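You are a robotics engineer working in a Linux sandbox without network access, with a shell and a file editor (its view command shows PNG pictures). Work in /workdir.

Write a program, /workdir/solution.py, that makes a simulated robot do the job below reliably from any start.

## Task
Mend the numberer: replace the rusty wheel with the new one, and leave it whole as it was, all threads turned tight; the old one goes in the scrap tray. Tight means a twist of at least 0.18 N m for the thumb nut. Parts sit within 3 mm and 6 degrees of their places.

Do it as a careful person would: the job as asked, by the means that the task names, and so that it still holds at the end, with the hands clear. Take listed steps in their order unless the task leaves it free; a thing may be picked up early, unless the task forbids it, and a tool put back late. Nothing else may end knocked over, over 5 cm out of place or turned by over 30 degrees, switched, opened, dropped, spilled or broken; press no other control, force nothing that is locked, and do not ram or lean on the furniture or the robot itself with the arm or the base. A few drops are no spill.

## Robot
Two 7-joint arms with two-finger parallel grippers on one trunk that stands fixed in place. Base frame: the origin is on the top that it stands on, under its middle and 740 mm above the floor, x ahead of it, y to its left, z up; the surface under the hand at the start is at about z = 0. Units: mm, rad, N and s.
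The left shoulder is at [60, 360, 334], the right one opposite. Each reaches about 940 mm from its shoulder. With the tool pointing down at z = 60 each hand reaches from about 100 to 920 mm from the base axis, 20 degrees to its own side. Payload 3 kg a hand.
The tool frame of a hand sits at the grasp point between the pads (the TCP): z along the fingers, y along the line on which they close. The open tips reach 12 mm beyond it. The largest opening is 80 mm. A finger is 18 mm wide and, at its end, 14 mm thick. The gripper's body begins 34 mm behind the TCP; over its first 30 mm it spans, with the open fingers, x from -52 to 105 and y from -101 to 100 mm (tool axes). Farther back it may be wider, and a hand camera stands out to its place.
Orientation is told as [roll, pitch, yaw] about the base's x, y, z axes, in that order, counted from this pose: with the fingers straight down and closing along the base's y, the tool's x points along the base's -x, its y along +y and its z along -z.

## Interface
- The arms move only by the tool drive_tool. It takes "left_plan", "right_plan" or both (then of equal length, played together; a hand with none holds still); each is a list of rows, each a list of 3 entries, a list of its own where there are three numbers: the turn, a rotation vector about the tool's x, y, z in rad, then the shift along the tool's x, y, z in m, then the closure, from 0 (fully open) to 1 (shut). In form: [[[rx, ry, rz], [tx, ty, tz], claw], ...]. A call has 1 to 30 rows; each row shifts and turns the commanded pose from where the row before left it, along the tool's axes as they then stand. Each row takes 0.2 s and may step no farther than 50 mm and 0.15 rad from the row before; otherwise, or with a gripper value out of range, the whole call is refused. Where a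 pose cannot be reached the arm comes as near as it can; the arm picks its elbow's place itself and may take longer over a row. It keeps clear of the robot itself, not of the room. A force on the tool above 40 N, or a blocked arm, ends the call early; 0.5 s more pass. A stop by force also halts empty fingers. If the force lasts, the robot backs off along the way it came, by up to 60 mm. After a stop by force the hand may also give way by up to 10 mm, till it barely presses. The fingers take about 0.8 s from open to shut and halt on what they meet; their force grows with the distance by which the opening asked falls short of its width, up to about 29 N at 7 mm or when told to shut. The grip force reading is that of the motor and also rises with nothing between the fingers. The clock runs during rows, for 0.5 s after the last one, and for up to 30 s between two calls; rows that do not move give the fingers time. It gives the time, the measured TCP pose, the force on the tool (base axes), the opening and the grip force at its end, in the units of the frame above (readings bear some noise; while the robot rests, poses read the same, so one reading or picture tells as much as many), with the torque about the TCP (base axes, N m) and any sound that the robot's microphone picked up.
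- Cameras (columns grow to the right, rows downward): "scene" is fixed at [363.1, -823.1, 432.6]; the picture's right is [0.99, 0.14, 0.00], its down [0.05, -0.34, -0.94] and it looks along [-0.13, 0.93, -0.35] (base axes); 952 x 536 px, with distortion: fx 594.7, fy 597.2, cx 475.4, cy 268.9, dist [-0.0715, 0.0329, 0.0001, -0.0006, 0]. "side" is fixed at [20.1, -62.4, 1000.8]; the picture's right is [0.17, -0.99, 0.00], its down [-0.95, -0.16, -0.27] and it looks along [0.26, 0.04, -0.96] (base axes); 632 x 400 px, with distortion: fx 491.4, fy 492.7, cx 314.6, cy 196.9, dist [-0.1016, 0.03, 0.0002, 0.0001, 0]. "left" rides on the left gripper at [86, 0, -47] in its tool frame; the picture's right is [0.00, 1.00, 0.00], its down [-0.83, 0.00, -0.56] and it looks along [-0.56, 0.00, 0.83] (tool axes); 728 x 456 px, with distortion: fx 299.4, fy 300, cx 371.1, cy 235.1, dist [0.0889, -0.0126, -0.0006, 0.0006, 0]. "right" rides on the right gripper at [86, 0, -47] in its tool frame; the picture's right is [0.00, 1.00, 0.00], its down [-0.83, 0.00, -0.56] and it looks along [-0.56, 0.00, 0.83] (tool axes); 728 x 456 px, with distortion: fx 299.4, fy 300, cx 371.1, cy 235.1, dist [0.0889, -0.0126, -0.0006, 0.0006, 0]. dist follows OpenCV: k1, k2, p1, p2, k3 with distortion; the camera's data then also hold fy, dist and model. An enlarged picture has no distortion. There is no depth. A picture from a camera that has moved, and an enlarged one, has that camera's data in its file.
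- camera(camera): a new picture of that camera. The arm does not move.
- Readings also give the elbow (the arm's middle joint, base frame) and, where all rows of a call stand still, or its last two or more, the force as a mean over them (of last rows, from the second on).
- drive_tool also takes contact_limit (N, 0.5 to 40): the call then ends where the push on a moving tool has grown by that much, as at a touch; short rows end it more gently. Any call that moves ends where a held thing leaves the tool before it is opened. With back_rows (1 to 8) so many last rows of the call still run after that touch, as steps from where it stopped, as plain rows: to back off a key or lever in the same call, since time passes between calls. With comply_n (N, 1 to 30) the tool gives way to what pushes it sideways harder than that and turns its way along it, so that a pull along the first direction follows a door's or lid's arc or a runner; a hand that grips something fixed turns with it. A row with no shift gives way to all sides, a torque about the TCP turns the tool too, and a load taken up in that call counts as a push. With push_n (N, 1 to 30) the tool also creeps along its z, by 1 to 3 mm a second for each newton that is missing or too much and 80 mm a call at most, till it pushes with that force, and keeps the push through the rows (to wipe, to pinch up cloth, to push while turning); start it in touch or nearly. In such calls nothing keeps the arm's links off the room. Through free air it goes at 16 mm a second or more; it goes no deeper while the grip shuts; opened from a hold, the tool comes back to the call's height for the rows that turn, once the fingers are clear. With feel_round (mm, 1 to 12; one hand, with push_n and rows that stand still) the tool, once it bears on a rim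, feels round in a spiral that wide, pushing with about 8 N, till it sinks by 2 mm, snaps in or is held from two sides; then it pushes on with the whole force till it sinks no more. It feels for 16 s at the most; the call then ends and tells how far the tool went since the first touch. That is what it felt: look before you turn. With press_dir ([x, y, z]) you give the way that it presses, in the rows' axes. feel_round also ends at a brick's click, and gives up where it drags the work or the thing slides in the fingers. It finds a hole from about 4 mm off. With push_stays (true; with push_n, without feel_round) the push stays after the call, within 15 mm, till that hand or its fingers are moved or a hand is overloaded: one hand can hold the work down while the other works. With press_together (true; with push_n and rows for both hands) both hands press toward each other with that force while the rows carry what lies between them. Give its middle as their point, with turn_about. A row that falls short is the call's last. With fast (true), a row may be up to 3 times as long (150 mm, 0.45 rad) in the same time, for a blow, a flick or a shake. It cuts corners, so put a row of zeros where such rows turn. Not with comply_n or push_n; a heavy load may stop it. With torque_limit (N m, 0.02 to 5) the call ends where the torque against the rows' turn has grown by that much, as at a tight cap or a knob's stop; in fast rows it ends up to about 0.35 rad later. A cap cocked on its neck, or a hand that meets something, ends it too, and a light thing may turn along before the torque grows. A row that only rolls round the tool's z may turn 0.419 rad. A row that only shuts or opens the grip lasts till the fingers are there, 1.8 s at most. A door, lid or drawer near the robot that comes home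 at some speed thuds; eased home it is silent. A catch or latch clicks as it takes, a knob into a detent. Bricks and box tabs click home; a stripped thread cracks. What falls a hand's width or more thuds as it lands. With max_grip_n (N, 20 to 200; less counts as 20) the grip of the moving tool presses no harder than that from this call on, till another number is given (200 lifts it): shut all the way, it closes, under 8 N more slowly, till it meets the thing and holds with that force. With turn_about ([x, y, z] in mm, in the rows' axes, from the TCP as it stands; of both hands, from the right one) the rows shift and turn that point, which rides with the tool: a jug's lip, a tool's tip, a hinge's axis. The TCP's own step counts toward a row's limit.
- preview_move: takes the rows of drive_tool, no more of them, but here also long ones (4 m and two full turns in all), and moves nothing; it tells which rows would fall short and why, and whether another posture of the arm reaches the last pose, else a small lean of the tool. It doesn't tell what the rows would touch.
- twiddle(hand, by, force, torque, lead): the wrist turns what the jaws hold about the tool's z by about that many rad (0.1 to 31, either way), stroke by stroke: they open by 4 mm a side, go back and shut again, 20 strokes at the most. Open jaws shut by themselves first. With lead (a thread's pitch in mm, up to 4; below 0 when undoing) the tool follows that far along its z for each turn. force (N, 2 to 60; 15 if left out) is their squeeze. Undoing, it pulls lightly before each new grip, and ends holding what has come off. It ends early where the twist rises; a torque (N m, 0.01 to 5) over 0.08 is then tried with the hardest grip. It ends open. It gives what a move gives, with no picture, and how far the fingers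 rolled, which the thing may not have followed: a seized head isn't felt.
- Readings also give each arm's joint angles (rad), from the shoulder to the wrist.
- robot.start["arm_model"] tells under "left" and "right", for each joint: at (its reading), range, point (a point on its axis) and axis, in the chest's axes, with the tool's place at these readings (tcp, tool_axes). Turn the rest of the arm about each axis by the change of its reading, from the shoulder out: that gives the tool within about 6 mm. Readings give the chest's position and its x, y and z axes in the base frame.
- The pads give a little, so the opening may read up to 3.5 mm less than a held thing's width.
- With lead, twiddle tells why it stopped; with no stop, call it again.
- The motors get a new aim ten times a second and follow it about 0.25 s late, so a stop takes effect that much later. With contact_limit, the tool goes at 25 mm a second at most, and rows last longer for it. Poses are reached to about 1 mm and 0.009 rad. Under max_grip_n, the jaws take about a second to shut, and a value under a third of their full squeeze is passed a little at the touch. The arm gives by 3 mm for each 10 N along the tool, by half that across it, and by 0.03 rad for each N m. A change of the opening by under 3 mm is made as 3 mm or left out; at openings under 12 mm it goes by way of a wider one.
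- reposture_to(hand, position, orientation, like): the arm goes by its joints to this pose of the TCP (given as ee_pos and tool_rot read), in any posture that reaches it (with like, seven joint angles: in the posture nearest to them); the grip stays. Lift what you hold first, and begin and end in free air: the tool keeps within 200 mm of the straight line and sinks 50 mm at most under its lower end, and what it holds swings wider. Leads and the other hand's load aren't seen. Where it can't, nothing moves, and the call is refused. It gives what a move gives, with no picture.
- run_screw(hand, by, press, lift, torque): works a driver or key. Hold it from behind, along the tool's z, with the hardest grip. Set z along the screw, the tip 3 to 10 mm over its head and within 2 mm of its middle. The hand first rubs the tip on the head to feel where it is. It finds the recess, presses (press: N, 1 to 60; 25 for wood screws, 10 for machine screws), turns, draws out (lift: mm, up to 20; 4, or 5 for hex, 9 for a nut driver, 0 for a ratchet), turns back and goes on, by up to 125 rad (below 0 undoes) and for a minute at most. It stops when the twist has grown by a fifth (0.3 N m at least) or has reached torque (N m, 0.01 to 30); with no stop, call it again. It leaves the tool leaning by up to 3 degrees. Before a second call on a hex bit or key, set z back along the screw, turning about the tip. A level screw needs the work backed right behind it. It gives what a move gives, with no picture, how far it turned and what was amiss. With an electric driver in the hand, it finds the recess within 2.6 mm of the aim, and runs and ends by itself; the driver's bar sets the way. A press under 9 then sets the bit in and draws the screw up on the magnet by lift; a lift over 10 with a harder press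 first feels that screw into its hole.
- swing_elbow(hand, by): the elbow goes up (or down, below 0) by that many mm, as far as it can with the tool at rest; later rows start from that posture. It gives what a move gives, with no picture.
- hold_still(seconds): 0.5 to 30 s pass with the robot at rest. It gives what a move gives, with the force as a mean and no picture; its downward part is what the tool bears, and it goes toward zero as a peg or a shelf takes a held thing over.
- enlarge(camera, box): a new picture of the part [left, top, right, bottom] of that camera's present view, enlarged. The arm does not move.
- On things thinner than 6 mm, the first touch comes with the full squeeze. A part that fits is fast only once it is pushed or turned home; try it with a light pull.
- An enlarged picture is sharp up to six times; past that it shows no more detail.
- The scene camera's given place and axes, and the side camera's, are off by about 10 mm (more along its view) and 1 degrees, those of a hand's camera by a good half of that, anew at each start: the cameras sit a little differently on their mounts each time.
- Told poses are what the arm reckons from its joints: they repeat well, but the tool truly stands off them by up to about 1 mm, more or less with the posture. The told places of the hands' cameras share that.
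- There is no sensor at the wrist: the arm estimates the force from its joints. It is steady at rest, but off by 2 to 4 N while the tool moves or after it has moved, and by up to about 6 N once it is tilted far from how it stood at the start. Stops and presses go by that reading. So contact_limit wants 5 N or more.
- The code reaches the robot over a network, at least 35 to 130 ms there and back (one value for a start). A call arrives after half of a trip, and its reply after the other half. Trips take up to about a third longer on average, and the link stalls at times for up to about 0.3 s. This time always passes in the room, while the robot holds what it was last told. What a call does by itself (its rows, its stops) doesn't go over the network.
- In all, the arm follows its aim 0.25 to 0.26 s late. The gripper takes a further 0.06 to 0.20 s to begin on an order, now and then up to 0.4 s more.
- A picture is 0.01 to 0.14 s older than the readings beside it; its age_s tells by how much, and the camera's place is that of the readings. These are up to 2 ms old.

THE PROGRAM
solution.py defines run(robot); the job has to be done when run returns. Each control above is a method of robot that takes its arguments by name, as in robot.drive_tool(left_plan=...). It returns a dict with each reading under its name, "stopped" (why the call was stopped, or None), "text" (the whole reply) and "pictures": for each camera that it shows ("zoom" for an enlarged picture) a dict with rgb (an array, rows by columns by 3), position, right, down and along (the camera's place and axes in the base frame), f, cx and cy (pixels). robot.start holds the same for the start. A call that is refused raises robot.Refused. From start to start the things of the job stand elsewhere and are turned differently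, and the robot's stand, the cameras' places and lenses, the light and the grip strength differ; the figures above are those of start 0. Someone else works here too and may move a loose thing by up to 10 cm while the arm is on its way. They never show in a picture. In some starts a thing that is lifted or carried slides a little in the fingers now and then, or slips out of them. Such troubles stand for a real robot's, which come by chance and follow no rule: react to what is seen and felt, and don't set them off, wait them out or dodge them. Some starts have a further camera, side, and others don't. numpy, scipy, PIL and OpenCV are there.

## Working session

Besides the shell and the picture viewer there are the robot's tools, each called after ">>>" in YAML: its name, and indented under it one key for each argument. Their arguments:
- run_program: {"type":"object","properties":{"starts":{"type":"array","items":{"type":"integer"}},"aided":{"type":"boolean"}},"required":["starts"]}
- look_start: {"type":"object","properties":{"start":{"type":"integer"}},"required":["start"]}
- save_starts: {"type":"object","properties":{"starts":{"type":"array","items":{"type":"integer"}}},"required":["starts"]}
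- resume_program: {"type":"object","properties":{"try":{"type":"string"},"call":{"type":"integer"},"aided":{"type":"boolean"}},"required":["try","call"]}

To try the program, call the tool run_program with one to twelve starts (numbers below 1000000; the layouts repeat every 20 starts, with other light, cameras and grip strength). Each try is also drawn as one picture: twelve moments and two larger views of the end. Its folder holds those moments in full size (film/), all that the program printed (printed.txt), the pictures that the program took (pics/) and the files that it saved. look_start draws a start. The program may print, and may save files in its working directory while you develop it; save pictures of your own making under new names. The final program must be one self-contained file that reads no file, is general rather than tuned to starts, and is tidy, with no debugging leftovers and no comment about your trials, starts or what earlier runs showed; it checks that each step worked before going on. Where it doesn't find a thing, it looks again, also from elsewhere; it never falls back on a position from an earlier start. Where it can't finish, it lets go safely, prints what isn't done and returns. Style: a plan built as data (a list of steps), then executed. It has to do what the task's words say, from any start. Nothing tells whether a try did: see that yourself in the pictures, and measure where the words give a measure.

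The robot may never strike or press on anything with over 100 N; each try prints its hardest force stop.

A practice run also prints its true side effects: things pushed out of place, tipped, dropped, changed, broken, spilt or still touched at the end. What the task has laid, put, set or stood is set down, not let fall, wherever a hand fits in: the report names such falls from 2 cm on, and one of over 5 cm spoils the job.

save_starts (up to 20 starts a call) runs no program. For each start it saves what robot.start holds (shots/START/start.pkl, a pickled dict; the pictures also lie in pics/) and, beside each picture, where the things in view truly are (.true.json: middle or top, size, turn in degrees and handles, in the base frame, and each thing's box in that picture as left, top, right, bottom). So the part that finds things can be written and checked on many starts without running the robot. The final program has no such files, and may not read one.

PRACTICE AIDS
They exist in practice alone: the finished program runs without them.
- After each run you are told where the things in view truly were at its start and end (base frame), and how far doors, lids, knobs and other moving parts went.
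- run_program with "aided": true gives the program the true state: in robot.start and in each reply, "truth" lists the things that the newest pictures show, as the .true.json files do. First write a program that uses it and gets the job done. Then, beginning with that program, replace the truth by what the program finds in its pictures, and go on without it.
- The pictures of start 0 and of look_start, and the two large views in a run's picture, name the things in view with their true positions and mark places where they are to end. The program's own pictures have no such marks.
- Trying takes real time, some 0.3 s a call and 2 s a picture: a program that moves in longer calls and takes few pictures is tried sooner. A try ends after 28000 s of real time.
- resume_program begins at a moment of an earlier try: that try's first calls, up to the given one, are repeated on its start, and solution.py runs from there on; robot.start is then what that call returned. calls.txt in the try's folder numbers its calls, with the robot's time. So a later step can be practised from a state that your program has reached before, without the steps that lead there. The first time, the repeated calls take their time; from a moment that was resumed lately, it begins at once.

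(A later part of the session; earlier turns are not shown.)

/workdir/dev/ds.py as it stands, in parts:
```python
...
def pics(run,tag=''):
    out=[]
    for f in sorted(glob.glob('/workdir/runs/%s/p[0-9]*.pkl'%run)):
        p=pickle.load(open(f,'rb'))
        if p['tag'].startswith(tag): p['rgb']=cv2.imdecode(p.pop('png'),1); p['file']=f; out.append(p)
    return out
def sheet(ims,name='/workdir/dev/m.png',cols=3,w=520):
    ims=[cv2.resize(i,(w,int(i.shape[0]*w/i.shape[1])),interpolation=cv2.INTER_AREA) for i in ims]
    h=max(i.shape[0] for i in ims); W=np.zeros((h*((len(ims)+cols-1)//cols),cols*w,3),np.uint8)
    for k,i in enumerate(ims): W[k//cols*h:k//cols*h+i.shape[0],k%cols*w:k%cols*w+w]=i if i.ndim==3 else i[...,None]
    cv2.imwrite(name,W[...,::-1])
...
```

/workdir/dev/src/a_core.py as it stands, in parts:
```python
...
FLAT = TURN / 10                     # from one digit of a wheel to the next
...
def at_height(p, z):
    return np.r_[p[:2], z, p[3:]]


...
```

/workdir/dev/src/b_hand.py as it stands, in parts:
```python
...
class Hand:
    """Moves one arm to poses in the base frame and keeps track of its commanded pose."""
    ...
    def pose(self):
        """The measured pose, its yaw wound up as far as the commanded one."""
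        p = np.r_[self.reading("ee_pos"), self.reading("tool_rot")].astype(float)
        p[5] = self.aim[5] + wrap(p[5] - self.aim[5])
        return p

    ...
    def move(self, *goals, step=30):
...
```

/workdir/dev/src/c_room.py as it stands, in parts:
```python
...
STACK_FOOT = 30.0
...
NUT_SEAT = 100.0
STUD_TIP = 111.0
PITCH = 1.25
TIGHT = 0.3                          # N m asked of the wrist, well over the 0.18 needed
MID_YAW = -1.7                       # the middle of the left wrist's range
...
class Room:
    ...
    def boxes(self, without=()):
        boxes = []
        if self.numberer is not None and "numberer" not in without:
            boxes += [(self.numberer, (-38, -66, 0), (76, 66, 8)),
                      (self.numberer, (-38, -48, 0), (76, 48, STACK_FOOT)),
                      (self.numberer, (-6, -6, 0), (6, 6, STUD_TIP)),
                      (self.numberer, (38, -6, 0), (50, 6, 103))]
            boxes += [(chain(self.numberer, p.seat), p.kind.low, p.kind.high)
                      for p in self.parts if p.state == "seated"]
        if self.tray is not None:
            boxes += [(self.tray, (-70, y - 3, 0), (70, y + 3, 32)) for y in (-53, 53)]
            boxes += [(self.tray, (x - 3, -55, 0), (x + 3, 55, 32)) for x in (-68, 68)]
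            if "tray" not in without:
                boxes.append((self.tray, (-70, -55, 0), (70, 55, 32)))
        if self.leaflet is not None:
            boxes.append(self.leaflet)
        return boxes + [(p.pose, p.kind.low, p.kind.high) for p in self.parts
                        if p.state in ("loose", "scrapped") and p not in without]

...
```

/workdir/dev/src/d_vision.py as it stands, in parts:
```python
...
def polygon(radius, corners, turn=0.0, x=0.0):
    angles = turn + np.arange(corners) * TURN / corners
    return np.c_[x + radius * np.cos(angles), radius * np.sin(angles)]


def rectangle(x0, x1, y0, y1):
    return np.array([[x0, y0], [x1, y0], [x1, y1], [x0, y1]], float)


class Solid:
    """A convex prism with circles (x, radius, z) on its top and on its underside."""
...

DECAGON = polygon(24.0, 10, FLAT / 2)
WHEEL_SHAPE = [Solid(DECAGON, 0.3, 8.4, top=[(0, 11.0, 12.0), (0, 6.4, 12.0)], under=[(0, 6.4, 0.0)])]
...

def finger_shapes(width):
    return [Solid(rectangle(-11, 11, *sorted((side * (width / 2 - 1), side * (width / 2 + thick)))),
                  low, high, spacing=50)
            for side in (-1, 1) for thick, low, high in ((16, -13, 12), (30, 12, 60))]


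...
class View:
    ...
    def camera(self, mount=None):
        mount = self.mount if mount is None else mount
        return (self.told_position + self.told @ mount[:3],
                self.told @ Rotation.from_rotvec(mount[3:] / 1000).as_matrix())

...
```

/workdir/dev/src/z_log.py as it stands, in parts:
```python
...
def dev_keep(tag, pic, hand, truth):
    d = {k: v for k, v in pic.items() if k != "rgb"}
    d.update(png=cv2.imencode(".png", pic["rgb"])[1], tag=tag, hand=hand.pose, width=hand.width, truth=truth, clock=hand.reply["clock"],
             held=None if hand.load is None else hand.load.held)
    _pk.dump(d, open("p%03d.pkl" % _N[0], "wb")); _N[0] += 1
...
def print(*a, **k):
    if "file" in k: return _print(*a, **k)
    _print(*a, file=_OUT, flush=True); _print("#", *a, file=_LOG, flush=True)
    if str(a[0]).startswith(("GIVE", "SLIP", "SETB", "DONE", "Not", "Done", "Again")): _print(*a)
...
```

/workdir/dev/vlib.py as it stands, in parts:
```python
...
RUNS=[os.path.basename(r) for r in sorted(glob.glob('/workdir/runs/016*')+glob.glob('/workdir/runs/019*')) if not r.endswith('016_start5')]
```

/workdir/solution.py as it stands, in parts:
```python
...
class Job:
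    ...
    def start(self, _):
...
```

```bash
cd /workdir/dev/src; cat d_true_eyes.py e_job0.py z_log.py
```

```text
class Eyes:
    def __init__(self, hand, room):
        self.hand, self.room, self.robot = hand, room, hand.robot
        self.lens = self.robot.start["pictures"]["left"]; self.known = {}
    def shoot(self, tag, P=None, half=45):
        if P is None: r = self.robot.camera(camera="left"); pic = r["pictures"]["left"]
        else:
            m = matrix(self.hand.pose); R = m[:3,:3] @ TOOL
            d = (np.array(P[:3]) - m[:3,3] - R @ [86,0,-47]) @ R @ np.array([[0,1,0],[-.8265,0,-.5628],[-.5628,0,.8265]]).T
            x, y = d[:2]/d[2]; q = 1+.0889*(x*x+y*y); L = self.lens
            u, v = L['cx']+L['f']*x*q, L['cy']+L['f']*y*q; h = max(38, half*L['f']/d[2]); w = h*728/456
            h = min(h,228); w = min(w,364); u = np.clip(u,w,728-w); v = np.clip(v,h,456-h)
            r = self.robot.enlarge(camera="left", box=[int(u-w),int(v-h),int(u+w),int(v+h)]); pic = r["pictures"]["zoom"]
        self.truth = r["truth"]; dev_keep(tag, pic, self.hand, r["truth"])
    def poses(self, name):
        out = []
        for t in self.truth:
            if t["name"] == name:
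                c = np.array(t.get("centre") or t["top"]); yaw = math.radians(t["yaw"])
                if "wheel" in name: p = pose(*(c-[0,0,6]), yaw=yaw+1.5*math.pi)
                elif "bridge" in name: p = chain(pose(*c, yaw=yaw+math.pi/2), pose(-21,0,-4.5))
                elif "nut" in name: p = pose(*(c-[0,0,8.5]), yaw=yaw)
                elif "leaflet" in name: p = pose(*c[:2], yaw=yaw+math.pi/2)
                else: p = pose(*c[:2], yaw=yaw)
                p[3] = math.radians(t.get("tilt",0)); out.append(p)
        return out
    def name(self, part): return "rusty wheel" if part.rusty else {"wheel":"wheel","nut":"thumb nut","bridge":"brass bridge"}[part.kind.name]
    def survey(self):
        self.shoot("survey"); room = self.room
        if room.numberer is None: room.numberer = pose(*self.poses("rusty wheel")[0][:2])
        room.tray = self.poses("scrap tray")[0]
        self.truth = self.truth + [t for t in self.robot.start["truth"] if "leaflet" in t["name"]]
        room.leaflet = (chain(self.poses("numberer leaflet")[0], pose(-97, lean=-math.pi/3)), (0,-212,-400), (310,212,0))
        room.bare = lambda P: np.ones(len(P), bool)
    def loose(self, part):
        c = [p for p in self.poses(self.name(part)) if apart(p, self.room.numberer) > 3 and all(apart(p,o.pose) > 10 for o in self.room.parts if o is not part and o.state=="loose" and o.kind is part.kind and not o.rusty)]
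        return c
    def sight(self, part, guess, tag):
        self.shoot(tag+":"+part.name, carry(guess, (np.array(part.kind.low)+part.kind.high)/2), 55 if part.kind is BRIDGE else 42)
        c = [p for p in self.poses(self.name(part)) if np.linalg.norm(p[:3]-guess[:3]) < 11]
        return min(c, key=lambda p: np.linalg.norm(p[:3]-guess[:3])) if c else None
SURVEY = pose(350, 0, 400, lean=0.6)
def wound(p): return np.r_[p[:5], MID_YAW + wrap(p[5] - MID_YAW)]
class Job:
    def __init__(self, robot):
        self.robot = robot
        self.hand, self.other = Hand(robot, "left"), Hand(robot, "right")
        self.room = Room(robot); self.eyes = Eyes(self.hand, self.room)
    def body(self): return hand_points(self.hand.width, self.hand.load)
    def route(self, goal):
        hand, body = self.hand, self.body()
        low = max(hand.aim[2], goal[2])
        for z in [low] + [z for z in (60, 100, 150, 200, 260, 330, 400) if z > low + 10]:
            a, b = at_height(hand.aim, z), at_height(goal, z)
            for mid in ([], [np.r_[SURVEY[:2], ((a+b)/2)[2:]]]):
                way = [a] + between(a, mid + [b], 15, 0.12)
                if self.room.room_along(way, body) > 14 and hand.reaches(a, *mid, b, goal):
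                    return [p for p, q in zip([a, *mid, b, goal], [hand.aim, a, *mid, b]) if abs(p-q).max() > 1e-6]
    def travel(self, goal):
        way = self.route(goal)
        if way is None: raise Setback("no way to %s" % goal)
        self.hand.move(*way)
    def grip_room(self, g, kind, without):
        return self.room.room_along([raised(g, dz) for dz in (0, 10, 25, 50, 90, 130)], hand_points(kind.opening), without)
    def usable(self, g, kind, without, need=3):
        return abs(g[5]-MID_YAW) < YAW_REACH and (g[4] < .1 or g[5] > -3.0) and self.grip_room(g, kind, without) > need
    def spot(self, part, yaws, grips):
        """Free place for the part where all the grips fit."""
        room = self.room
        xy = np.stack(np.meshgrid(np.arange(170, 560, 20.), np.arange(-320, 321, 20.)), -1).reshape(-1, 2)
        others = [carry(p.pose, (np.array(p.kind.low)+p.kind.high)/2) for p in room.parts if p.state == "loose" and p is not part]
        c = (np.array(part.kind.low)+part.kind.high)/2
        xy = [q for q in xy if all(apart(q, o) > 95 for o in others) and room.clearance(np.array([[*q, 5.]]), [part]) > 55]
        cands = sorted(((apart(q, room.numberer) + 25*abs(k*FLAT), *q, yaws[0]+k*FLAT) for q in xy for k in range(-4, 6)))
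        body = hand_points(part.kind.opening)
        for _, x, y, yaw in cands:
            p = chain(pose(x, y, yaw=yaw), pose(-c[0])); gs = [wound(chain(p, g)) for g in grips]
            if all(room.room_along([g], body, [part]) > 15 and self.usable(g, part.kind, [part], 15) for g in gs) and all(self.hand.reaches(at_height(self.hand.aim,200), at_height(g,200), g) for g in gs): return p
        raise GiveUp("no free place")
    def close_on(self, part, g):
        hand = self.hand
        hand.move(raised(g, 16), step=20)
        z = hand.lower(g[2], 8)
        if z > g[2] + 2.5: hand.move(raised(g, 40)); raise Setback("touched something")
        if abs(hand.jaws(0) - part.kind.width) > 1.5:
            w = hand.width; hand.jaws(part.kind.opening); hand.move(raised(g, 40)); raise Setback("width %.1f" % w)
        part.held = chain(inverse(hand.pose), part.pose); part.state, hand.load = "held", part
        self.eyes.sight(part, part.pose, "grip")
    def let_go(self, part, state):
        hand = self.hand; part.pose = chain(hand.pose, part.held); part.pose[3:5] = 0
        hand.load, part.state = None, state
        hand.jaws(part.kind.opening if state != "scrapped" else 54); hand.move(raised(hand.aim, 35), step=12)
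        p = self.eyes.sight(part, part.pose, "put")
        if p is not None: part.pose = p
    def lift_off(self, part):
        hand = self.hand; part.pose = chain(self.room.numberer, part.seat); g = wound(chain(part.pose, part.kind.seat_grip))
        hand.jaws(part.kind.opening); self.travel(at_height(g, 150)); self.eyes.sight(part, part.pose, "seat")
        self.close_on(part, g)
        if part.kind is NUT:
            joints = hand.reading("joint angles"); hand.load = None
            for _ in range(6):
                stop = hand.twiddle(by=-31, force=20, lead=-PITCH)
                if stop: break
            if "come off" not in stop: raise GiveUp(stop)
            hand.opening = 0; hand.load = part
            hand.move(raised(hand.aim, 15), step=5); hand.move(at_height(hand.aim, 170)); hand.reposture(at_height(g, 170), joints)
        else:
            hand.move(at_height(g, g[2] - part.pose[2] + STUD_TIP + 4), step=8); hand.move(raised(hand.aim, 22))
        self.eyes.sight(part, chain(hand.pose, part.held), "held")
    def find(self, part):
        self.travel(SURVEY); self.eyes.survey(); c = self.eyes.loose(part)
        if not c:
            if self.eyes.sight(part, chain(self.room.numberer, part.seat), "fell") is not None: part.state = "seated"; return
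            raise GiveUp("not found")
        part.pose = c[0]; part.state = "loose"; print("found", part.name, part.pose)
        if abs(part.pose[3]) > .1 or abs(part.pose[2]) > 5:
            self.travel(pose(*part.pose[:2], 170, 0, .6, -1.)); self.eyes.sight(part, part.pose, "askew"); raise GiveUp("askew")
    def pick(self, part, grips):
        hand = self.hand; hand.jaws(part.kind.opening)
        gs = [wound(chain(part.pose, g)) for g in grips]
        gs = sorted((g for g in gs if self.usable(g, part.kind, [part])), key=lambda g: -min(self.grip_room(g, part.kind, [part]), 25) + 3*abs(g[5]-MID_YAW)+10*g[4])
        g = next((g for g in gs if hand.reaches(at_height(hand.aim,200), at_height(g,200), g)), None)
        if g is None: return False
        rel = chain(inverse(part.pose), g)
        for dz in (110, 35):
            self.travel(raised(g, dz)) if dz > 50 else hand.move(raised(g, dz))
            p = self.eyes.sight(part, part.pose, "loose")
            if p is None: part.state = "lost"; raise Setback("moved")
            part.pose = p; part.pose[2] = round(p[2]/4)*4; g = chain(p, rel, g[5])
        self.close_on(part, g); hand.move(raised(hand.aim, 40), step=12)
        self.eyes.sight(part, chain(hand.pose, part.held), "held")
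        return True
    def put(self, part, p, state="loose"):
        g = wound(chain(p, inverse(part.held))); self.travel(raised(g, 40))
        self.eyes.sight(part, chain(self.hand.pose, part.held), "held")
        self.hand.move(raised(g, 8), step=15); z = self.hand.lower(g[2]-3, 6); print("  set down", round(z-g[2],1)); self.let_go(part, state)
    def get(self, part):
        if part.state == "lost": self.find(part)
        if part.state == "seated": self.lift_off(part)
    def lay_aside(self, part):
        self.get(part)
        if part.state == "held":
            y = chain(self.room.numberer, part.seat)[5]
            self.put(part, self.spot(part, [y] if part.kind is WHEEL else [y, y-math.pi/2, y-math.pi], [inverse(part.held)]))
    def scrap(self, part):
        self.get(part); hand = self.hand; room = self.room
        if part.state == "loose" and not self.pick(part, part.kind.grips): raise GiveUp("no grip")
        self.travel(pose(room.tray[0]+60, room.tray[1]-40, 190, 0, LEAN, -.6)); self.eyes.shoot("tray"); room.tray = self.eyes.poses("scrap tray")[0]
        lean0 = inverse(part.held)[4]; cands = []
        for dl in (0, .15, .3):
            for yaw in np.arange(-3.8, .6, .2):
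                g = pose(lean=abs(lean0-dl), yaw=yaw); pts = carry(g, carry(part.held, [[24*math.cos(a), 24*math.sin(a), 0] for a in np.arange(0, TURN, .3)]))
                g[:3] = np.r_[room.tray[:2]-pts[:, :2].mean(0), 4-pts[:, 2].min()]
                c = room.room_along([raised(g, dz) for dz in (0, 10, 25, 50)], hand_points(54), ["tray"])
                if c > 4: cands.append((dl*20-min(c, 10), g))
        g = next((g for _, g in sorted(cands, key=lambda c: c[0]) if hand.reaches(at_height(g, 190), g)), None)
        if g is None: raise GiveUp("tray out of reach")
        print("  tray grip", g); self.travel(raised(g, 60)); hand.move(raised(g, 34)); print("  set down", hand.lower(g[2]-3, 6)-g[2]); self.let_go(part, "scrapped")
        hand.move(raised(hand.aim, 60)); self.travel(pose(*SURVEY[:2], 200, 0, 0, -1.))
    def fit(self, part):
        hand, kind = self.hand, part.kind; seat = chain(self.room.numberer, part.seat)
        if part.state == "lost": self.find(part)
        if part.state == "seated": return
        if part.state == "loose" and not self.pick(part, kind.grips if kind is NUT else [kind.seat_grip]):
            gs = [g for g in kind.grips if abs(wound(chain(seat, g))[5]-MID_YAW) < 2]
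            if not self.pick(part, gs + [g + [0,0,1.2,0,.2,0] for g in gs]): raise GiveUp("no grip")
            self.put(part, self.spot(part, [seat[5]], [inverse(part.held), kind.seat_grip]))
            if not self.pick(part, [kind.seat_grip]): raise GiveUp("no grip")
        if kind is NUT: seat[5] = part.held[5]; seat[2] = 108.6
        g = wound(chain(seat, inverse(part.held))); tip = g[2]-seat[2]+STUD_TIP
        self.travel(at_height(g, tip+24)); t = self.eyes.sight(part, chain(hand.pose, part.held), "held")
        if t is None: raise GiveUp("not in hand")
        off = chain(inverse(chain(hand.pose, part.held)), t); print("  in hand off", off)
        if kind is not NUT and np.linalg.norm(off[:2]) > 1.3:
            part.held = chain(inverse(hand.pose), np.r_[t[:3], 0, 0, t[5]]); g = wound(chain(seat, inverse(part.held)))
        joints = hand.joints; hand.reposture(at_height(g, tip+24), joints)
        for attempt in range(4):
            hand.move(at_height(g, tip+5), step=10); z = hand.lower(g[2]-2, 8); print("  insert", round(z-g[2],1), (hand.pose-g)[:2])
            for k in range(3):
                if z < g[2]+2.2 or kind is NUT: break
                z0 = z; z = hand.feel(3); print("  feel", round(z-g[2],1), (hand.pose-g)[:2])
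                if z > z0-1.5: break
                if z > g[2]+2.2: z = hand.lower(g[2]-2, 8); print("  on", round(z-g[2],1))
            if z < g[2]+2.2: break
            hand.move(raised(hand.aim, 4))
        else: raise GiveUp("does not go on")
        if kind is NUT:
            hand.load = None
            for _ in range(6):
                stop = hand.twiddle(by=31, force=20, lead=PITCH, torque=.1)
                if stop: break
            print("  snug:", stop, hand.aim); hand.jaws(44); hand.move(at_height(hand.aim, 150)); hand.reposture(at_height(g, 150), joints); hand.move(at_height(g, 130)); hand.lower(117)
            stop = hand.twiddle(by=2, force=20, torque=TIGHT)
            print("  nut:", stop); hand.load = part; part.held = chain(inverse(hand.pose), chain(self.room.numberer, part.seat))
        self.let_go(part, "seated"); hand.move(at_height(hand.aim, 150)); self.eyes.sight(part, part.pose, "seated")
    def start(self, _):
        o, h = self.other, self.hand
        o.move(at_height(o.aim, 480), pose(380, -450, 480)); h.move(at_height(h.aim, 420), at_height(SURVEY, 420), SURVEY)
        self.eyes.survey(); N = self.room.numberer
        self.new.pose = self.eyes.loose(self.new)[0]; self.new.state = "loose"
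        h.move(pose(330, 60, 380, lean=.6, yaw=-1.57)); self.eyes.shoot("survey2")
        for z, lean, yaw in ((240, .6, 0), (145, 0, 0), (145, 0, -1.57), (145, 0, -3.14), (200, .3, -3.6), (150, LEAN, -2.2)):
            self.travel(chain(N, pose(0, 0, z, 0, lean, yaw), MID_YAW)); self.eyes.shoot("cal", carry(N, [20, 0, 75]), 62)

def run(robot):
    job = Job(robot)
    wheels = [Part("wheel %d" % k, WHEEL, pose(z=STACK_FOOT+k*WHEEL_HEIGHT, yaw=math.pi), rusty=k == 2) for k in range(5)]
    nut, bridge = Part("nut", NUT, pose(z=NUT_SEAT)), Part("bridge", BRIDGE, pose(z=BRIDGE_SEAT))
    job.new = new = Part("new wheel", WHEEL, wheels[2].seat, "lost"); job.room.parts = wheels + [nut, bridge, new]
    plan = [(job.start, None)] + [(job.lay_aside, p) for p in (nut, bridge, wheels[4], wheels[3])] + [(job.scrap, wheels[2])] + [(job.fit, p) for p in (new, wheels[3], wheels[4], bridge, nut)]
    try:
        for step, part in plan:
            for attempt in range(4):
                print("STEP", step.__name__, part and part.name, job.hand.reply["clock"])
                try: step(part); break
                except Slipped as e:
                    print("SLIP", e, job.hand.pose, job.hand.reply["stopped"]); job.hand.load = None; part.state = "lost"; job.hand.jaws(part.kind.opening); job.eyes.shoot("slip"); job.hand.move(at_height(job.hand.aim, 170))
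                except Setback as e: print("SETBACK", e)
            else: raise GiveUp("too many")
        job.travel(SURVEY); job.eyes.survey(); print("DONE")
    except GiveUp as e: print("GIVE UP", e)


# ---- dev logging
import pickle as _pk
np.set_printoptions(precision=2, suppress=True, linewidth=200)
_N = [0]
def dev_keep(tag, pic, hand, truth):
    d = {k: v for k, v in pic.items() if k != "rgb"}
    d.update(png=cv2.imencode(".png", pic["rgb"])[1], tag=tag, hand=hand.pose, width=hand.width, truth=truth, clock=hand.reply["clock"],
             held=None if hand.load is None else hand.load.held)
    _pk.dump(d, open("p%03d.pkl" % _N[0], "wb")); _N[0] += 1
_LOG = open("moves.txt", "w"); _OUT = open("out.txt", "w"); _print = print
def print(*a, **k):
    if "file" in k: return _print(*a, **k)
    _print(*a, file=_OUT, flush=True); _print("#", *a, file=_LOG, flush=True)
    if str(a[0]).startswith(("GIVE", "SLIP", "SETB", "DONE", "Not", "Done", "Again")): _print(*a)
def _logged(name):
    f = getattr(Hand, name)
    def g(self, *a, **k):
        try: return f(self, *a, **k)
        finally:
            r = self.reply; e = self.pose - self.aim; L = self.load
            tr = [(t["centre"], t["yaw"], t["tilt"]) for t in r.get("truth", []) if L and "centre" in t and np.linalg.norm(np.array(t["centre"]) - self.pose[:3]) < 25]
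            print(r["clock"], name, list(k), self.aim, "err", e[:3], (e[3:] * 1000).round(), "F", r[self.side + "_ft_force"], "w", self.width, (r["stopped"] or "")[:150],
                  [(k2, v) for k2, v in r.items() if not k2.startswith(("left", "right", "chest", "truth", "text", "pictures", "stop", "clock", "arm_"))] or "", tr or "", file=_LOG, flush=True)
    setattr(Hand, name, g)
for _n in ("drive", "twiddle", "reposture"): _logged(_n)
```

```bash
cd /workdir/dev; cat ds.py vlib.py t1.py t2.py; ls; ls ../runs; ls ../shots | head -50
```

```text
import pickle,cv2,glob,numpy as np
def load(f):
    p=pickle.load(open(f,'rb')); p['rgb']=cv2.imdecode(p.pop('png'),1); return p
def pics(run,tag=''):
    out=[]
    for f in sorted(glob.glob('/workdir/runs/%s/p[0-9]*.pkl'%run)):
        p=pickle.load(open(f,'rb'))
        if p['tag'].startswith(tag): p['rgb']=cv2.imdecode(p.pop('png'),1); p['file']=f; out.append(p)
    return out
def sheet(ims,name='/workdir/dev/m.png',cols=3,w=520):
    ims=[cv2.resize(i,(w,int(i.shape[0]*w/i.shape[1])),interpolation=cv2.INTER_AREA) for i in ims]
    h=max(i.shape[0] for i in ims); W=np.zeros((h*((len(ims)+cols-1)//cols),cols*w,3),np.uint8)
    for k,i in enumerate(ims): W[k//cols*h:k//cols*h+i.shape[0],k%cols*w:k%cols*w+w]=i if i.ndim==3 else i[...,None]
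    cv2.imwrite(name,W[...,::-1])
def dots(im,uv,c=(0,255,0),r=1):
    for u in uv:
        if np.all(np.abs(u)<5000): cv2.circle(im,(int(u[0]*8),int(u[1]*8)),int(8*r),c,-1,cv2.LINE_AA,3)
    return im
import sys,os,time; sys.path.insert(0,'/workdir/dev')
from ds import *
for f in ('a_core','b_hand','c_room','d_vision','d_eyes'):
    if os.path.exists('/workdir/dev/src/%s.py'%f): exec(compile(open('/workdir/dev/src/%s.py'%f).read(),f,'exec'))
np.set_printoptions(precision=2,suppress=True,linewidth=220)
def view(p,mount):
    if 'dist' in p and p['dist'] is not None:
        K=np.array([[p['f'],0,p['cx']],[0,p['fy'],p['cy']],[0,0,1]]); K2=K.copy(); K2[1,1]=p['f']
        p=dict(p,rgb=cv2.undistort(p['rgb'],K,np.array(p['dist']),None,K2))
    v=View(p,p['hand'],p['width'],np.array(mount,float)); v.p=p; return v
def tposes(p,name):
    out=[]
    for t in p['truth']:
        if t['name']==name and 'centre' in t:
            c=np.array(t['centre']); yaw=math.radians(t['yaw'])
            if 'wheel' in name: q=pose(*(c-[0,0,6]),yaw=yaw+1.5*math.pi)
            elif 'bridge' in name: q=chain(pose(*c,yaw=yaw+math.pi/2),pose(-21,0,-4.5))
            elif 'nut' in name: q=pose(*(c-[0,0,8.5]),yaw=yaw)
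            else: q=pose(*c[:2],yaw=yaw)
            out.append(q)
    return out
def overlay(v,items,im=None,r=1):
    im=v.rgb.copy() if im is None else im
    for shape,place,*o in items: dots(im,v.project(carry(place,v.edges(shape,place,o[0] if o else ())[0])),r=r)
    return im
RUNS=[os.path.basename(r) for r in sorted(glob.glob('/workdir/runs/016*')+glob.glob('/workdir/runs/019*')) if not r.endswith('016_start5')]
from vlib import *
def things(N): return (BRIDGE_SHAPE,chain(N,pose(z=91))),(NUT_SHAPE,chain(N,pose(z=100)))
ims=[]; M={}
for run in RUNS:
    P=pics(run,'cal'); V=[view(p,np.zeros(6)) for p in P]; N=pose(*tposes(P[0],'thumb nut')[0][:2]); t=time.time()
    N0=N+pose(5,-4,yaw=.02)
    pts=[];sc=[]
    for v in V:
        b,n=things(N0); s,pl=v.slide(*b,22,[n]); pts.append(v.project(carry(pl,[21,0,9]))); sc.append(s)
    from scipy.optimize import least_squares
    f=lambda x: np.r_[np.concatenate([(v.project(carry(N0+pose(*x[6:]),[21,0,100]),x[:6])-q)/v.scale(carry(N0,[21,0,100])) for v,q in zip(V,pts)])/.7, x/[5,5,6,9,9,9,10,10]]
    x=least_squares(f,np.zeros(8),loss='soft_l1').x
    def S(x):
        Nn=N0+pose(x[6],x[7],x[8],yaw=x[9]); out=[]
        for i,v in enumerate(V):
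            b,n=things(Nn+pose(*x[10+3*i:13+3*i])); out+=[(v,x[:6],*b,[n]),(v,x[:6],*n,[])]
        return out
    x=settle(np.r_[x,0,0,np.zeros(18)],np.r_[5,5,6,9,9,9,10,10,.5,.05,np.full(18,.25)],S,[14,10,7,5,3,3])
    M[run]=x[:6]
    print(run,np.array(sc),x[:6],'err',(N0+pose(x[6],x[7],x[8],yaw=x[9])-N)[[0,1,2,5]]*[1,1,1,1000],'agree',np.array([v.agreement(s,p,o).mean() for v,m,s,p,o in S(x)][::2]),'%.1fs'%(time.time()-t))
    if run.endswith(('start12','start6')):
        for i,v in enumerate(V): ims.append(overlay(v,[s[2:] for s in S(x)[2*i:2*i+2]]+[(BASE_SHAPE,N)],r=1.3))
sheet(ims); pickle.dump(M,open('mounts.pkl','wb'))
from vlib import *
from scipy import sparse
M=pickle.load(open('mounts.pkl','rb'))
D=dict(bx0=-18,bx1=60,bw=15,bz0=0.,pin=45,hr=4.5,hr2=4.5,nr=14.6,nz0=5,nz1=16.5,nh=4.2,ax0=-38,ax1=76,aw=48,az0=3,az1=20,wr=24,wz0=.3,wz1=8.4,ring=11,bore=6.4)
def build(d):
    return dict(b=Solid(rectangle(d['bx0'],d['bx1'],-d['bw'],d['bw']),d['bz0'],9,creases=True,top=[(0,d['hr'],9),(d['pin'],d['hr2'],9)]),
     n=Solid(polygon(d['nr'],24),d['nz0'],d['nz1'],top=[(0,d['nh'],17)]),a=Solid(rectangle(d['ax0'],d['ax1'],-d['aw'],d['aw']),d['az0'],d['az1'],spacing=3.1),
     w=Solid(polygon(d['wr'],10,FLAT/2),d['wz0'],d['wz1'],top=[(0,d['ring'],12),(0,d['bore'],12)]))
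TOWER=[Solid(polygon(25,10),30,90,spacing=99),Solid(rectangle(-18,60,-15,15),91,100,spacing=99),Solid(polygon(15,10),100,117,spacing=99)]
S=[];nx=0;X=[];SP=[]
def add(v,sp):
    global nx; i=nx; X.extend(v); SP.extend(sp); nx+=len(v); return i
for run in RUNS:
    P=pics(run); cal=[p for p in P if p['tag']=='cal']; N=pose(*tposes(cal[0],'thumb nut')[0][:2]); im=add(M[run],[5,5,6,9,9,9]); iN=add([0,0,-.4,0],[1,1,.7,.01])
    for p in cal:
        v=view(p,M[run]); io=add([0,0,0,0],[.25,.25,.25,.003])
        for k,z in (('b',91),('n',100),('a',0)): S.append((v,im,iN,io,k,N+pose(z=z)))
    for p in P:
        if p['tag'].startswith('loose') and 'rusty' not in p['tag']:
            name={'nut':'thumb nut','bridge':'brass bridge'}.get(p['tag'][6:],'wheel'); c=[q for q in tposes(p,name) if apart(q,p['hand'])<10]
            if not c: continue
            c=c[0]; c[2]=0; k=name.split()[-1][0]; v=view(p,M[run]); c=v.slide([build(D)[k]],c,3)[1]
            S.append((v,im,add([0,0,0,0],[1,1,.6,.03]),add([0,0,0,0],[.01,.01,.01,.0001]),k,c))
X=np.array(X,float); SP=np.array(SP,float); X0=X.copy(); keys=list(D); print(len(S),nx)
for it,reach in enumerate([10,8,6,4,3,3]):
    B=build(D); dB={}
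    for q in keys:
        for e in (1e-3,-1e-3):
            b=build({**D,q:D[q]+e})
            if all(b[k].points.shape==B[k].points.shape for k in B): dB[q]={k:(b[k].points-B[k].points)/e for k in B}; break
    rows=[];R=[];G=[]
    for v,im,iN,io,k,base in S:
        def pl(x): o=x[iN:iN+4]+x[io:io+4]; return base+pose(*o[:3],yaw=o[3])
        v.mount=X[im:im+6]; s=B[k]; p0=pl(X); eye=carry(inverse(p0),v.eye)
        f=np.r_[s.normals@eye>s.offsets,False][s.faces]; sh=f.any(1) if s.creases else f[:,0]!=f[:,1]
        oth=[(TOWER,p0)] if k=='a' else [([B['n']],p0+pose(z=9))] if k=='b' and base[2]>50 else []
        sh&=v.shows(carry(p0,s.points),oth)
        if k=='b' and base[2]>50: sh&=~((s.faces[:,1]==-1)&(s.points[:,0]<20))
        if sh.sum()<5: continue
        px,n=v.trace(p0,s.points[sh],s.tangents[sh]); fd,th=v.nearest_edges(px,n,reach); idx=np.where(sh)[0][th]; fd=fd[th]; n=n[th]
        g=lambda x,pts=s.points[idx]: ((v.project(carry(pl(x),pts),x[im:im+6])-fd)*n).sum(1)
        r=g(X); J=np.zeros((len(r),nx+len(keys)))
        for j in [*range(im,im+6),*range(iN,iN+4),*range(io,io+4)]:
            x=X.copy(); x[j]+=1e-4; J[:,j]=(g(x)-r)/1e-4
        for j,q in enumerate(keys):
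            if abs(dB[q][k]).max()>0: J[:,nx+j]=(g(X,s.points[idx]+1e-3*dB[q][k][idx])-r)/1e-3
        rows.append(sparse.csr_matrix(J)); R.append(r); G+= [k]*len(r)
    J=sparse.vstack(rows); r=np.concatenate(R); sp=np.r_[SP,np.full(len(keys),3.)]; d=np.zeros(len(sp)); G=np.array(G)
    for _ in range(6):
        w=.25/(1+((r+J@d)/max(.8,reach/4))**2); H=(J.T@sparse.diags(w)@J).toarray()+np.diag(1/sp**2)
        d=np.linalg.solve(H,-J.T@(w*r)-np.r_[X-X0,np.zeros(len(keys))]/sp**2)
    X+=d[:nx]
    for j,q in enumerate(keys): D[q]+=d[nx+j]
    print(reach,{k:round(float(np.median(abs(r[G==k]))),2) for k in 'bnaw'})
print({k:round(float(v),2) for k,v in D.items()})
seen=set()
for (v,im,iN,io,k,base),run in zip([s for s in S if s[4]=='a'][::6],RUNS): print(run,X[im:im+6],X[im:im+6]-M[run],X[iN:iN+4]*[1,1,1,1000]); M[run]=X[im:im+6].copy()
print('loose z',{k:np.round([np.mean(z),np.std(z)],2) for k in 'bnw' for z in [[X[s[2]+2] for s in S if s[4]==k and s[5][2]<1 and s[4]!='a']]})
pickle.dump(M,open('mounts2.pkl','wb'))
ba.py
ba1.py
ba2.py
d0.png
d1.png
d10.png
d11.png
d2.png
d3.png
d4.png
d5.png
d6.png
d7.png
d8.png
d9.png
ds.py
e0.png
e1.png
e2.png
e3.png
e4.png
e5.png
e6.png
kin.py
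lib0.py
lib1.py
m.png
m2.png
m_scene.png
m_side.png
mont.py
mount0.npy
mounts.pkl
mounts2.pkl
src
t1.py
t2.py
truth.py
vlib.py
002_start0
003_start0
004_start0
005_start0
006_start0
007_start0
008_start0
009_start0
010_start0
011_start0
012_start0
013_start1
013_start2
014_start1
014_start2
015_start2
015_start3
016_start2
016_start3
016_start4
016_start5
016_start6
016_start7
017_start3
018_start0
019_start10
019_start11
019_start12
019_start23
019_start25
019_start27
019_start8
019_start9
0
1
10
11
12
13
14
15
16
17
18
19
2
3
4
5
6
7
8
9
```

```bash
cd /workdir/dev; sed -i 's/pin=45,/pin=46,/' t2.py; python t2.py 2>&1 | tail -18; cat > t3.py <<'E'
from vlib import *
ims=[]
for run in RUNS[:12]:
    ims.append(pics(run,'survey')[0]['rgb'])
sheet(ims,cols=3,w=600)
E
python t3.py; python -c "import cv2; print(cv2.__version__, hasattr(cv2,'SIFT_create'))"
```

```text
4 {'b': 0.7, 'n': 0.82, 'a': 0.31, 'w': 0.21}
3 {'b': 0.56, 'n': 0.71, 'a': 0.29, 'w': 0.18}
3 {'b': 0.53, 'n': 0.68, 'a': 0.28, 'w': 0.16}
{'bx0': -17.92, 'bx1': 59.79, 'bw': 14.93, 'bz0': -0.04, 'pin': 46.12, 'hr': 4.5, 'hr2': 3.99, 'nr': 14.95, 'nz0': 6.26, 'nz1': 15.8, 'nh': 4.28, 'ax0': -39.68, 'ax1': 74.74, 'aw': 49.68, 'az0': 3.67, 'az1': 17.42, 'wr': 23.98, 'wz0': 0.42, 'wz1': 8.46, 'ring': 11.04, 'bore': 6.39}
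016_start2 [ -0.96   3.4    3.68   2.73  -7.52 -14.02] [-0.02  0.36  0.08  1.62 -0.78 -4.68] [ 0.23 -0.12 -0.37  0.71]
016_start3 [ -2.34   3.81  -4.42 -14.09  -5.57   6.29] [-0.24  0.03  0.49  0.28  0.44 -4.96] [ 0.05  0.5  -0.85 -0.4 ]
016_start4 [-2.9  -7.28  1.93 -7.52  9.73 13.48] [-0.19  0.3   0.49  1.24  0.93 -1.44] [ 0.24  0.18 -0.28  0.45]
016_start6 [ 4.33 -4.04  0.26  4.02 -4.85 -5.77] [ 0.26  0.37  0.15  1.7  -2.28 -3.4 ] [ 0.31  0.   -0.18  5.12]
016_start7 [ 2.36 -4.62 -1.22  1.85  3.69  3.51] [ 0.01  0.23  0.36  0.99 -0.28 -1.79] [ 0.35  0.12 -0.25  2.78]
019_start10 [ 2.35 -4.77  1.6  -1.19  4.14 -2.2 ] [ 0.37  0.35  0.46  1.48 -2.91 -3.51] [-0.07 -0.22 -0.58  7.12]
019_start11 [ 9.02 -2.73 -5.18 -4.09 -1.94 -9.62] [-0.42  0.41  0.37  2.39  1.62 -6.29] [ 0.73  0.   -0.38  0.77]
019_start12 [-3.47  0.55  1.07  6.85 -0.22 -1.  ] [-0.17 -0.03  0.6  -0.66  0.7  -3.36] [-0.   -0.05 -0.37  1.37]
019_start23 [ -0.24  -1.13  -4.55 -11.39 -13.2    4.61] [ 0.13 -0.02  0.62 -0.51 -0.94 -0.3 ] [-0.64 -0.13 -0.23  2.7 ]
019_start25 [-3.    0.03 -7.3  -7.55 -5.19 -8.58] [-0.18  1.   -0.07  5.72 -1.   -9.05] [-0.43 -0.09 -0.43  1.33]
019_start27 [ -0.45   1.18 -11.18  -4.49  -7.78   1.17] [ 0.09 -0.08  0.7  -0.91 -0.94 -3.87] [ 0.01 -0.27 -0.7   1.15]
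019_start8 [ 5.32 -8.98  3.16 13.2   5.7   1.01] [-0.08  0.73  0.34  4.69 -0.83 -7.01] [-0.7  -0.5  -0.89 -1.59]
019_start9 [ 6.5   5.98 -3.72 10.69 -2.49  3.46] [-0.01 -0.1   0.64 -1.43 -0.25 -3.78] [ 0.55  0.2  -0.37  0.03]
loose z {'b': array([nan, nan]), 'n': array([-0.  ,  0.08]), 'w': array([-0.01,  0.2 ])}
4.12.0 True
```

View /workdir/dev/m.png

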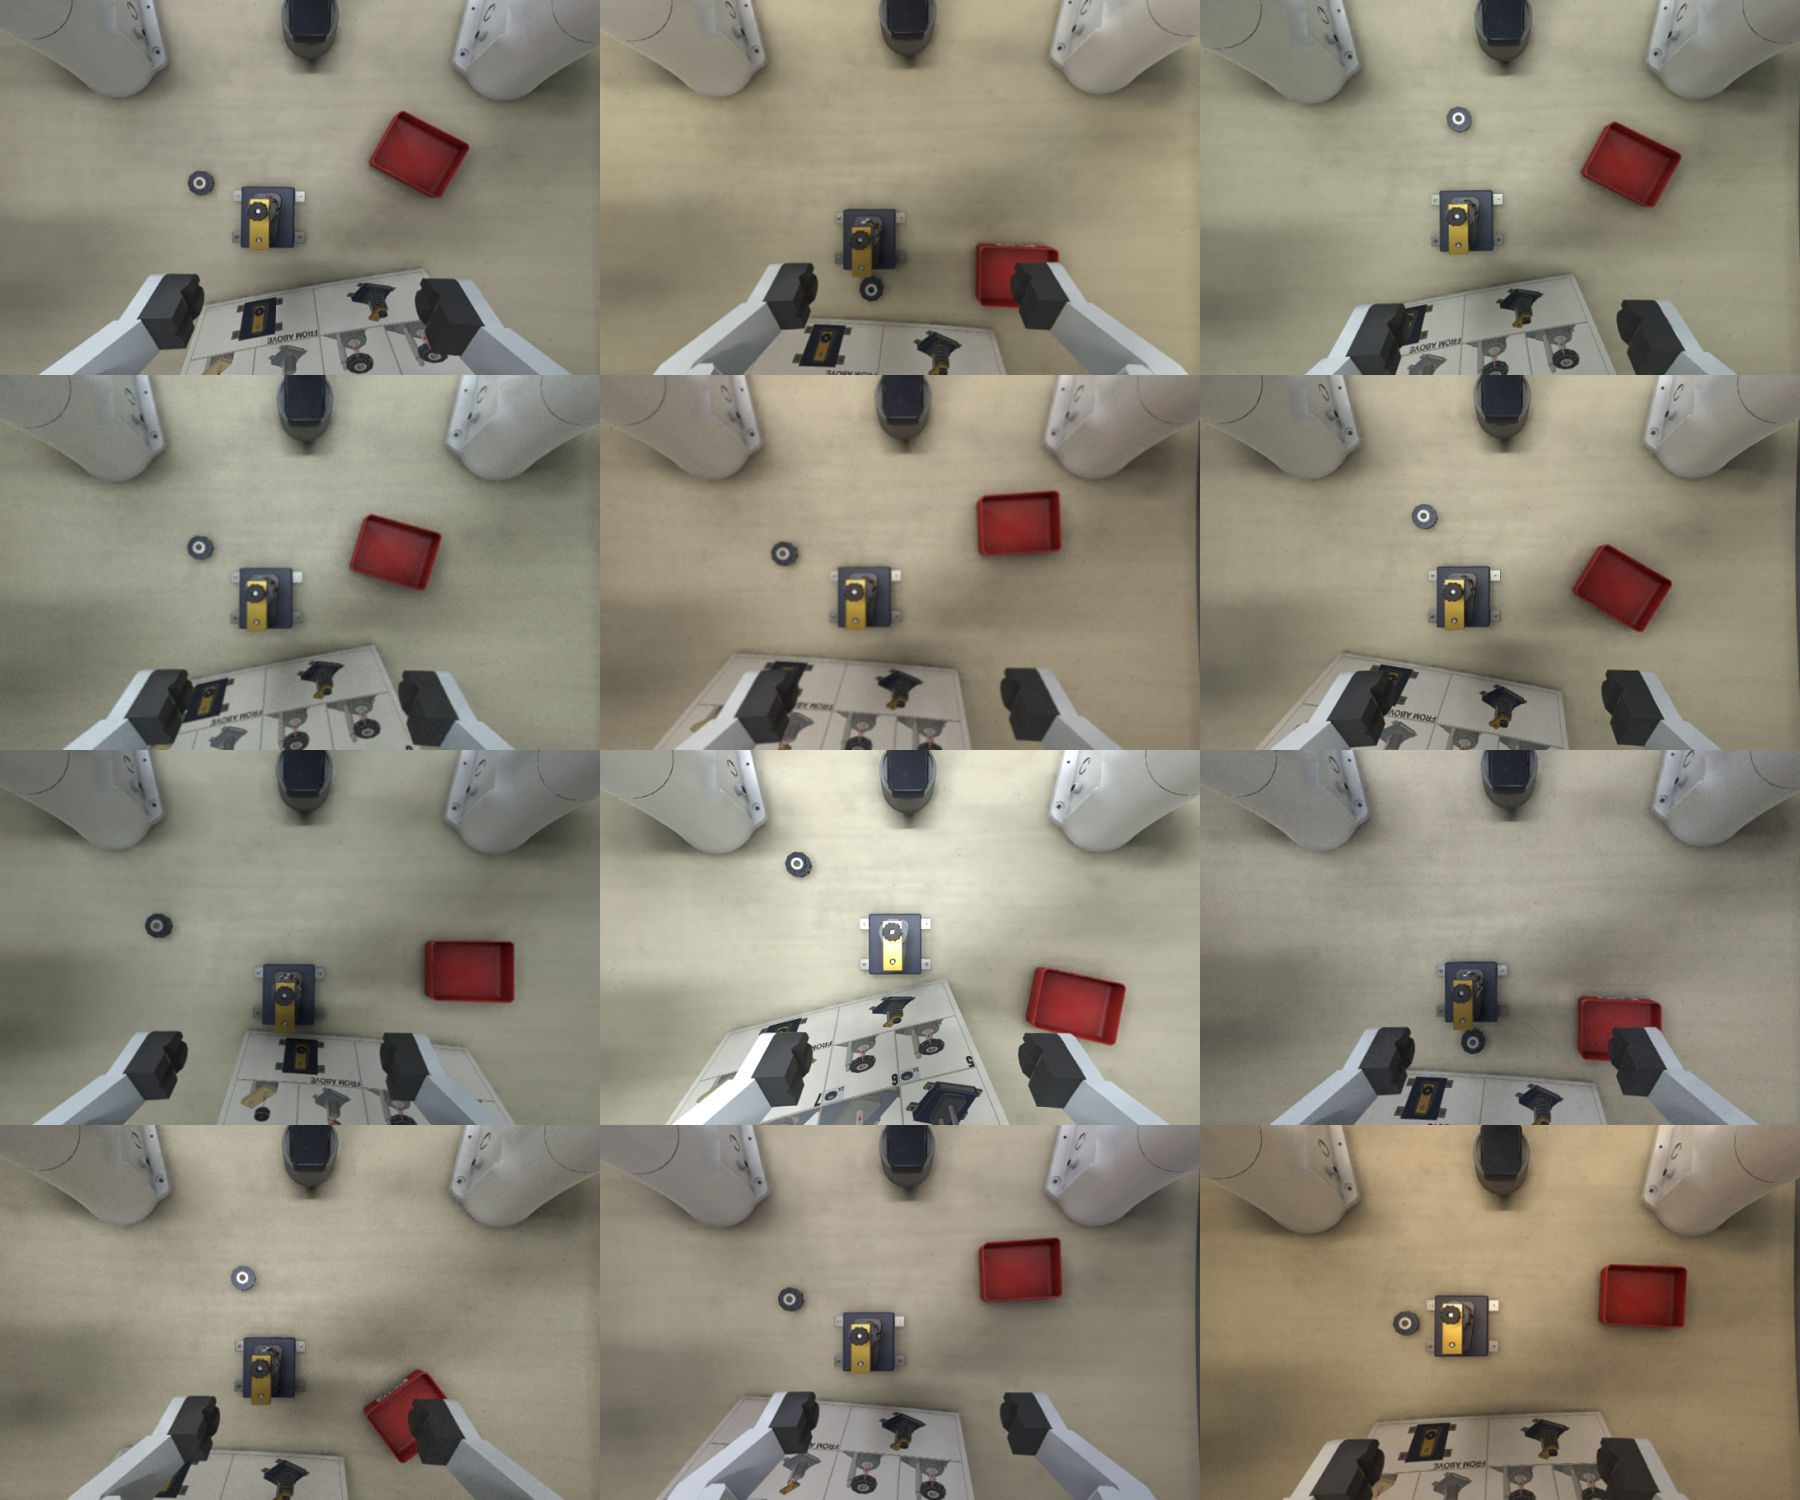

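View /workdir/start0/pics/000_scene.png

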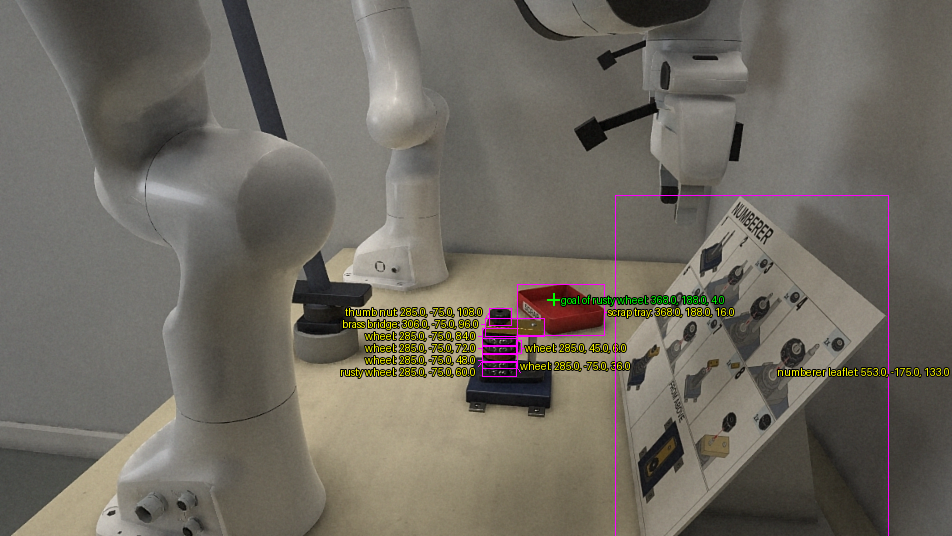

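```bash
cd /workdir/dev/src; python - <<'E'
import re
s=open('d_vision.py').read()
a=s.index('DECAGON ='); b=s.index('def finger_shapes')
s=s[:a]+'''WHEEL_SHAPE = [Solid(polygon(24.0, 10, FLAT / 2), 0.4, 8.45,
                     top=[(0, 11.0, 12.0), (0, 6.4, 12.0)], under=[(0, 6.4, 0.0)])]
BRIDGE_SHAPE = [Solid(rectangle(-17.9, 59.8, -14.9, 14.9), 0, 9, creases=True,
                      top=[(0, 4.5, 9.0), (POST, 4.5, 9.0)], under=[(0, 4.5, 0.0), (POST, 4.5, 0.0)])]
NUT_SHAPE = [Solid(polygon(14.95, 24), 6.3, 15.8, top=[(0, 4.3, 17.0)], under=[(0, 4.3, 0.0)])]
BASE_SHAPE = [Solid(rectangle(-39.7, 74.7, -49.7, 49.7), 3.7, 17.5, spacing=4)]
TRAY_SHAPE = [Solid(rectangle(-70, 70, -55, 55), 0, 32, spacing=6)]


'''+s[b:]
open('d_vision.py','w').write(s)
s=open('c_room.py').read()
s=s.replace("STUD_TIP = 111.0\n","STUD_TIP = 111.0\nPOST = 46.0                          # from the spindle to the bridge's other support\n")
s=s.replace('''[(self.numberer, (-38, -66, 0), (76, 66, 8)),
                      (self.numberer, (-38, -48, 0), (76, 48, STACK_FOOT)),''','''[(self.numberer, (-40, -68, 0), (75, 68, 6)),
                      (self.numberer, (-40, -50, 0), (75, 50, 18)),
                      (self.numberer, (-26, -26, 0), (58, 26, STACK_FOOT)),''').replace("(38, -6, 0), (50, 6, 103)","(POST - 6, -6, 0), (POST + 6, 6, 103)")
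open('c_room.py','w').write(s)
E
cat > x_survey.py <<'E'
def run(robot):
    h, o = Hand(robot, "left"), Hand(robot, "right")
    o.move(at_height(o.aim, 480), pose(360, -450, 550)); h.move(at_height(h.aim, 420))
    for p in (pose(400, 70, 400, lean=.4), pose(400, -70, 400, lean=.4)):
        h.move(at_height(p, 420), p)
        r = robot.enlarge(camera="left", box=[0, 0, 728, 456]); dev_keep("survey", r["pictures"]["zoom"], h, r["truth"] + [t for t in robot.start["truth"] if "leaflet" in t["name"]])
    r = robot.camera(camera="left"); dev_keep("raw", r["pictures"]["left"], h, r["truth"])
E
cat a_core.py b_hand.py x_survey.py z_log.py > /workdir/solution.py; cd ..; python - <<'E'
from vlib import *
p=pics('016_start2','cal')[0]; print(p['rgb'].shape,{k:v for k,v in p.items() if k not in('rgb','truth')})
E
```

```text
(453, 728, 3) {'position': array([290.4, -74.9, 327.4]), 'right': array([0., 1., 0.]), 'down': array([ 1., -0., -0.]), 'along': array([-0.,  0., -1.]), 'f': 938.1, 'cx': 369.0, 'cy': -15.3, 'age_s': 0.026, 'tag': 'cal', 'hand': array([334.1, -74.5, 239.6,   0. ,   0.6,   0. ]), 'width': 80.1, 'clock': 14.5, 'held': None, 'file': '/workdir/runs/016_start2/p002.pkl'}
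```

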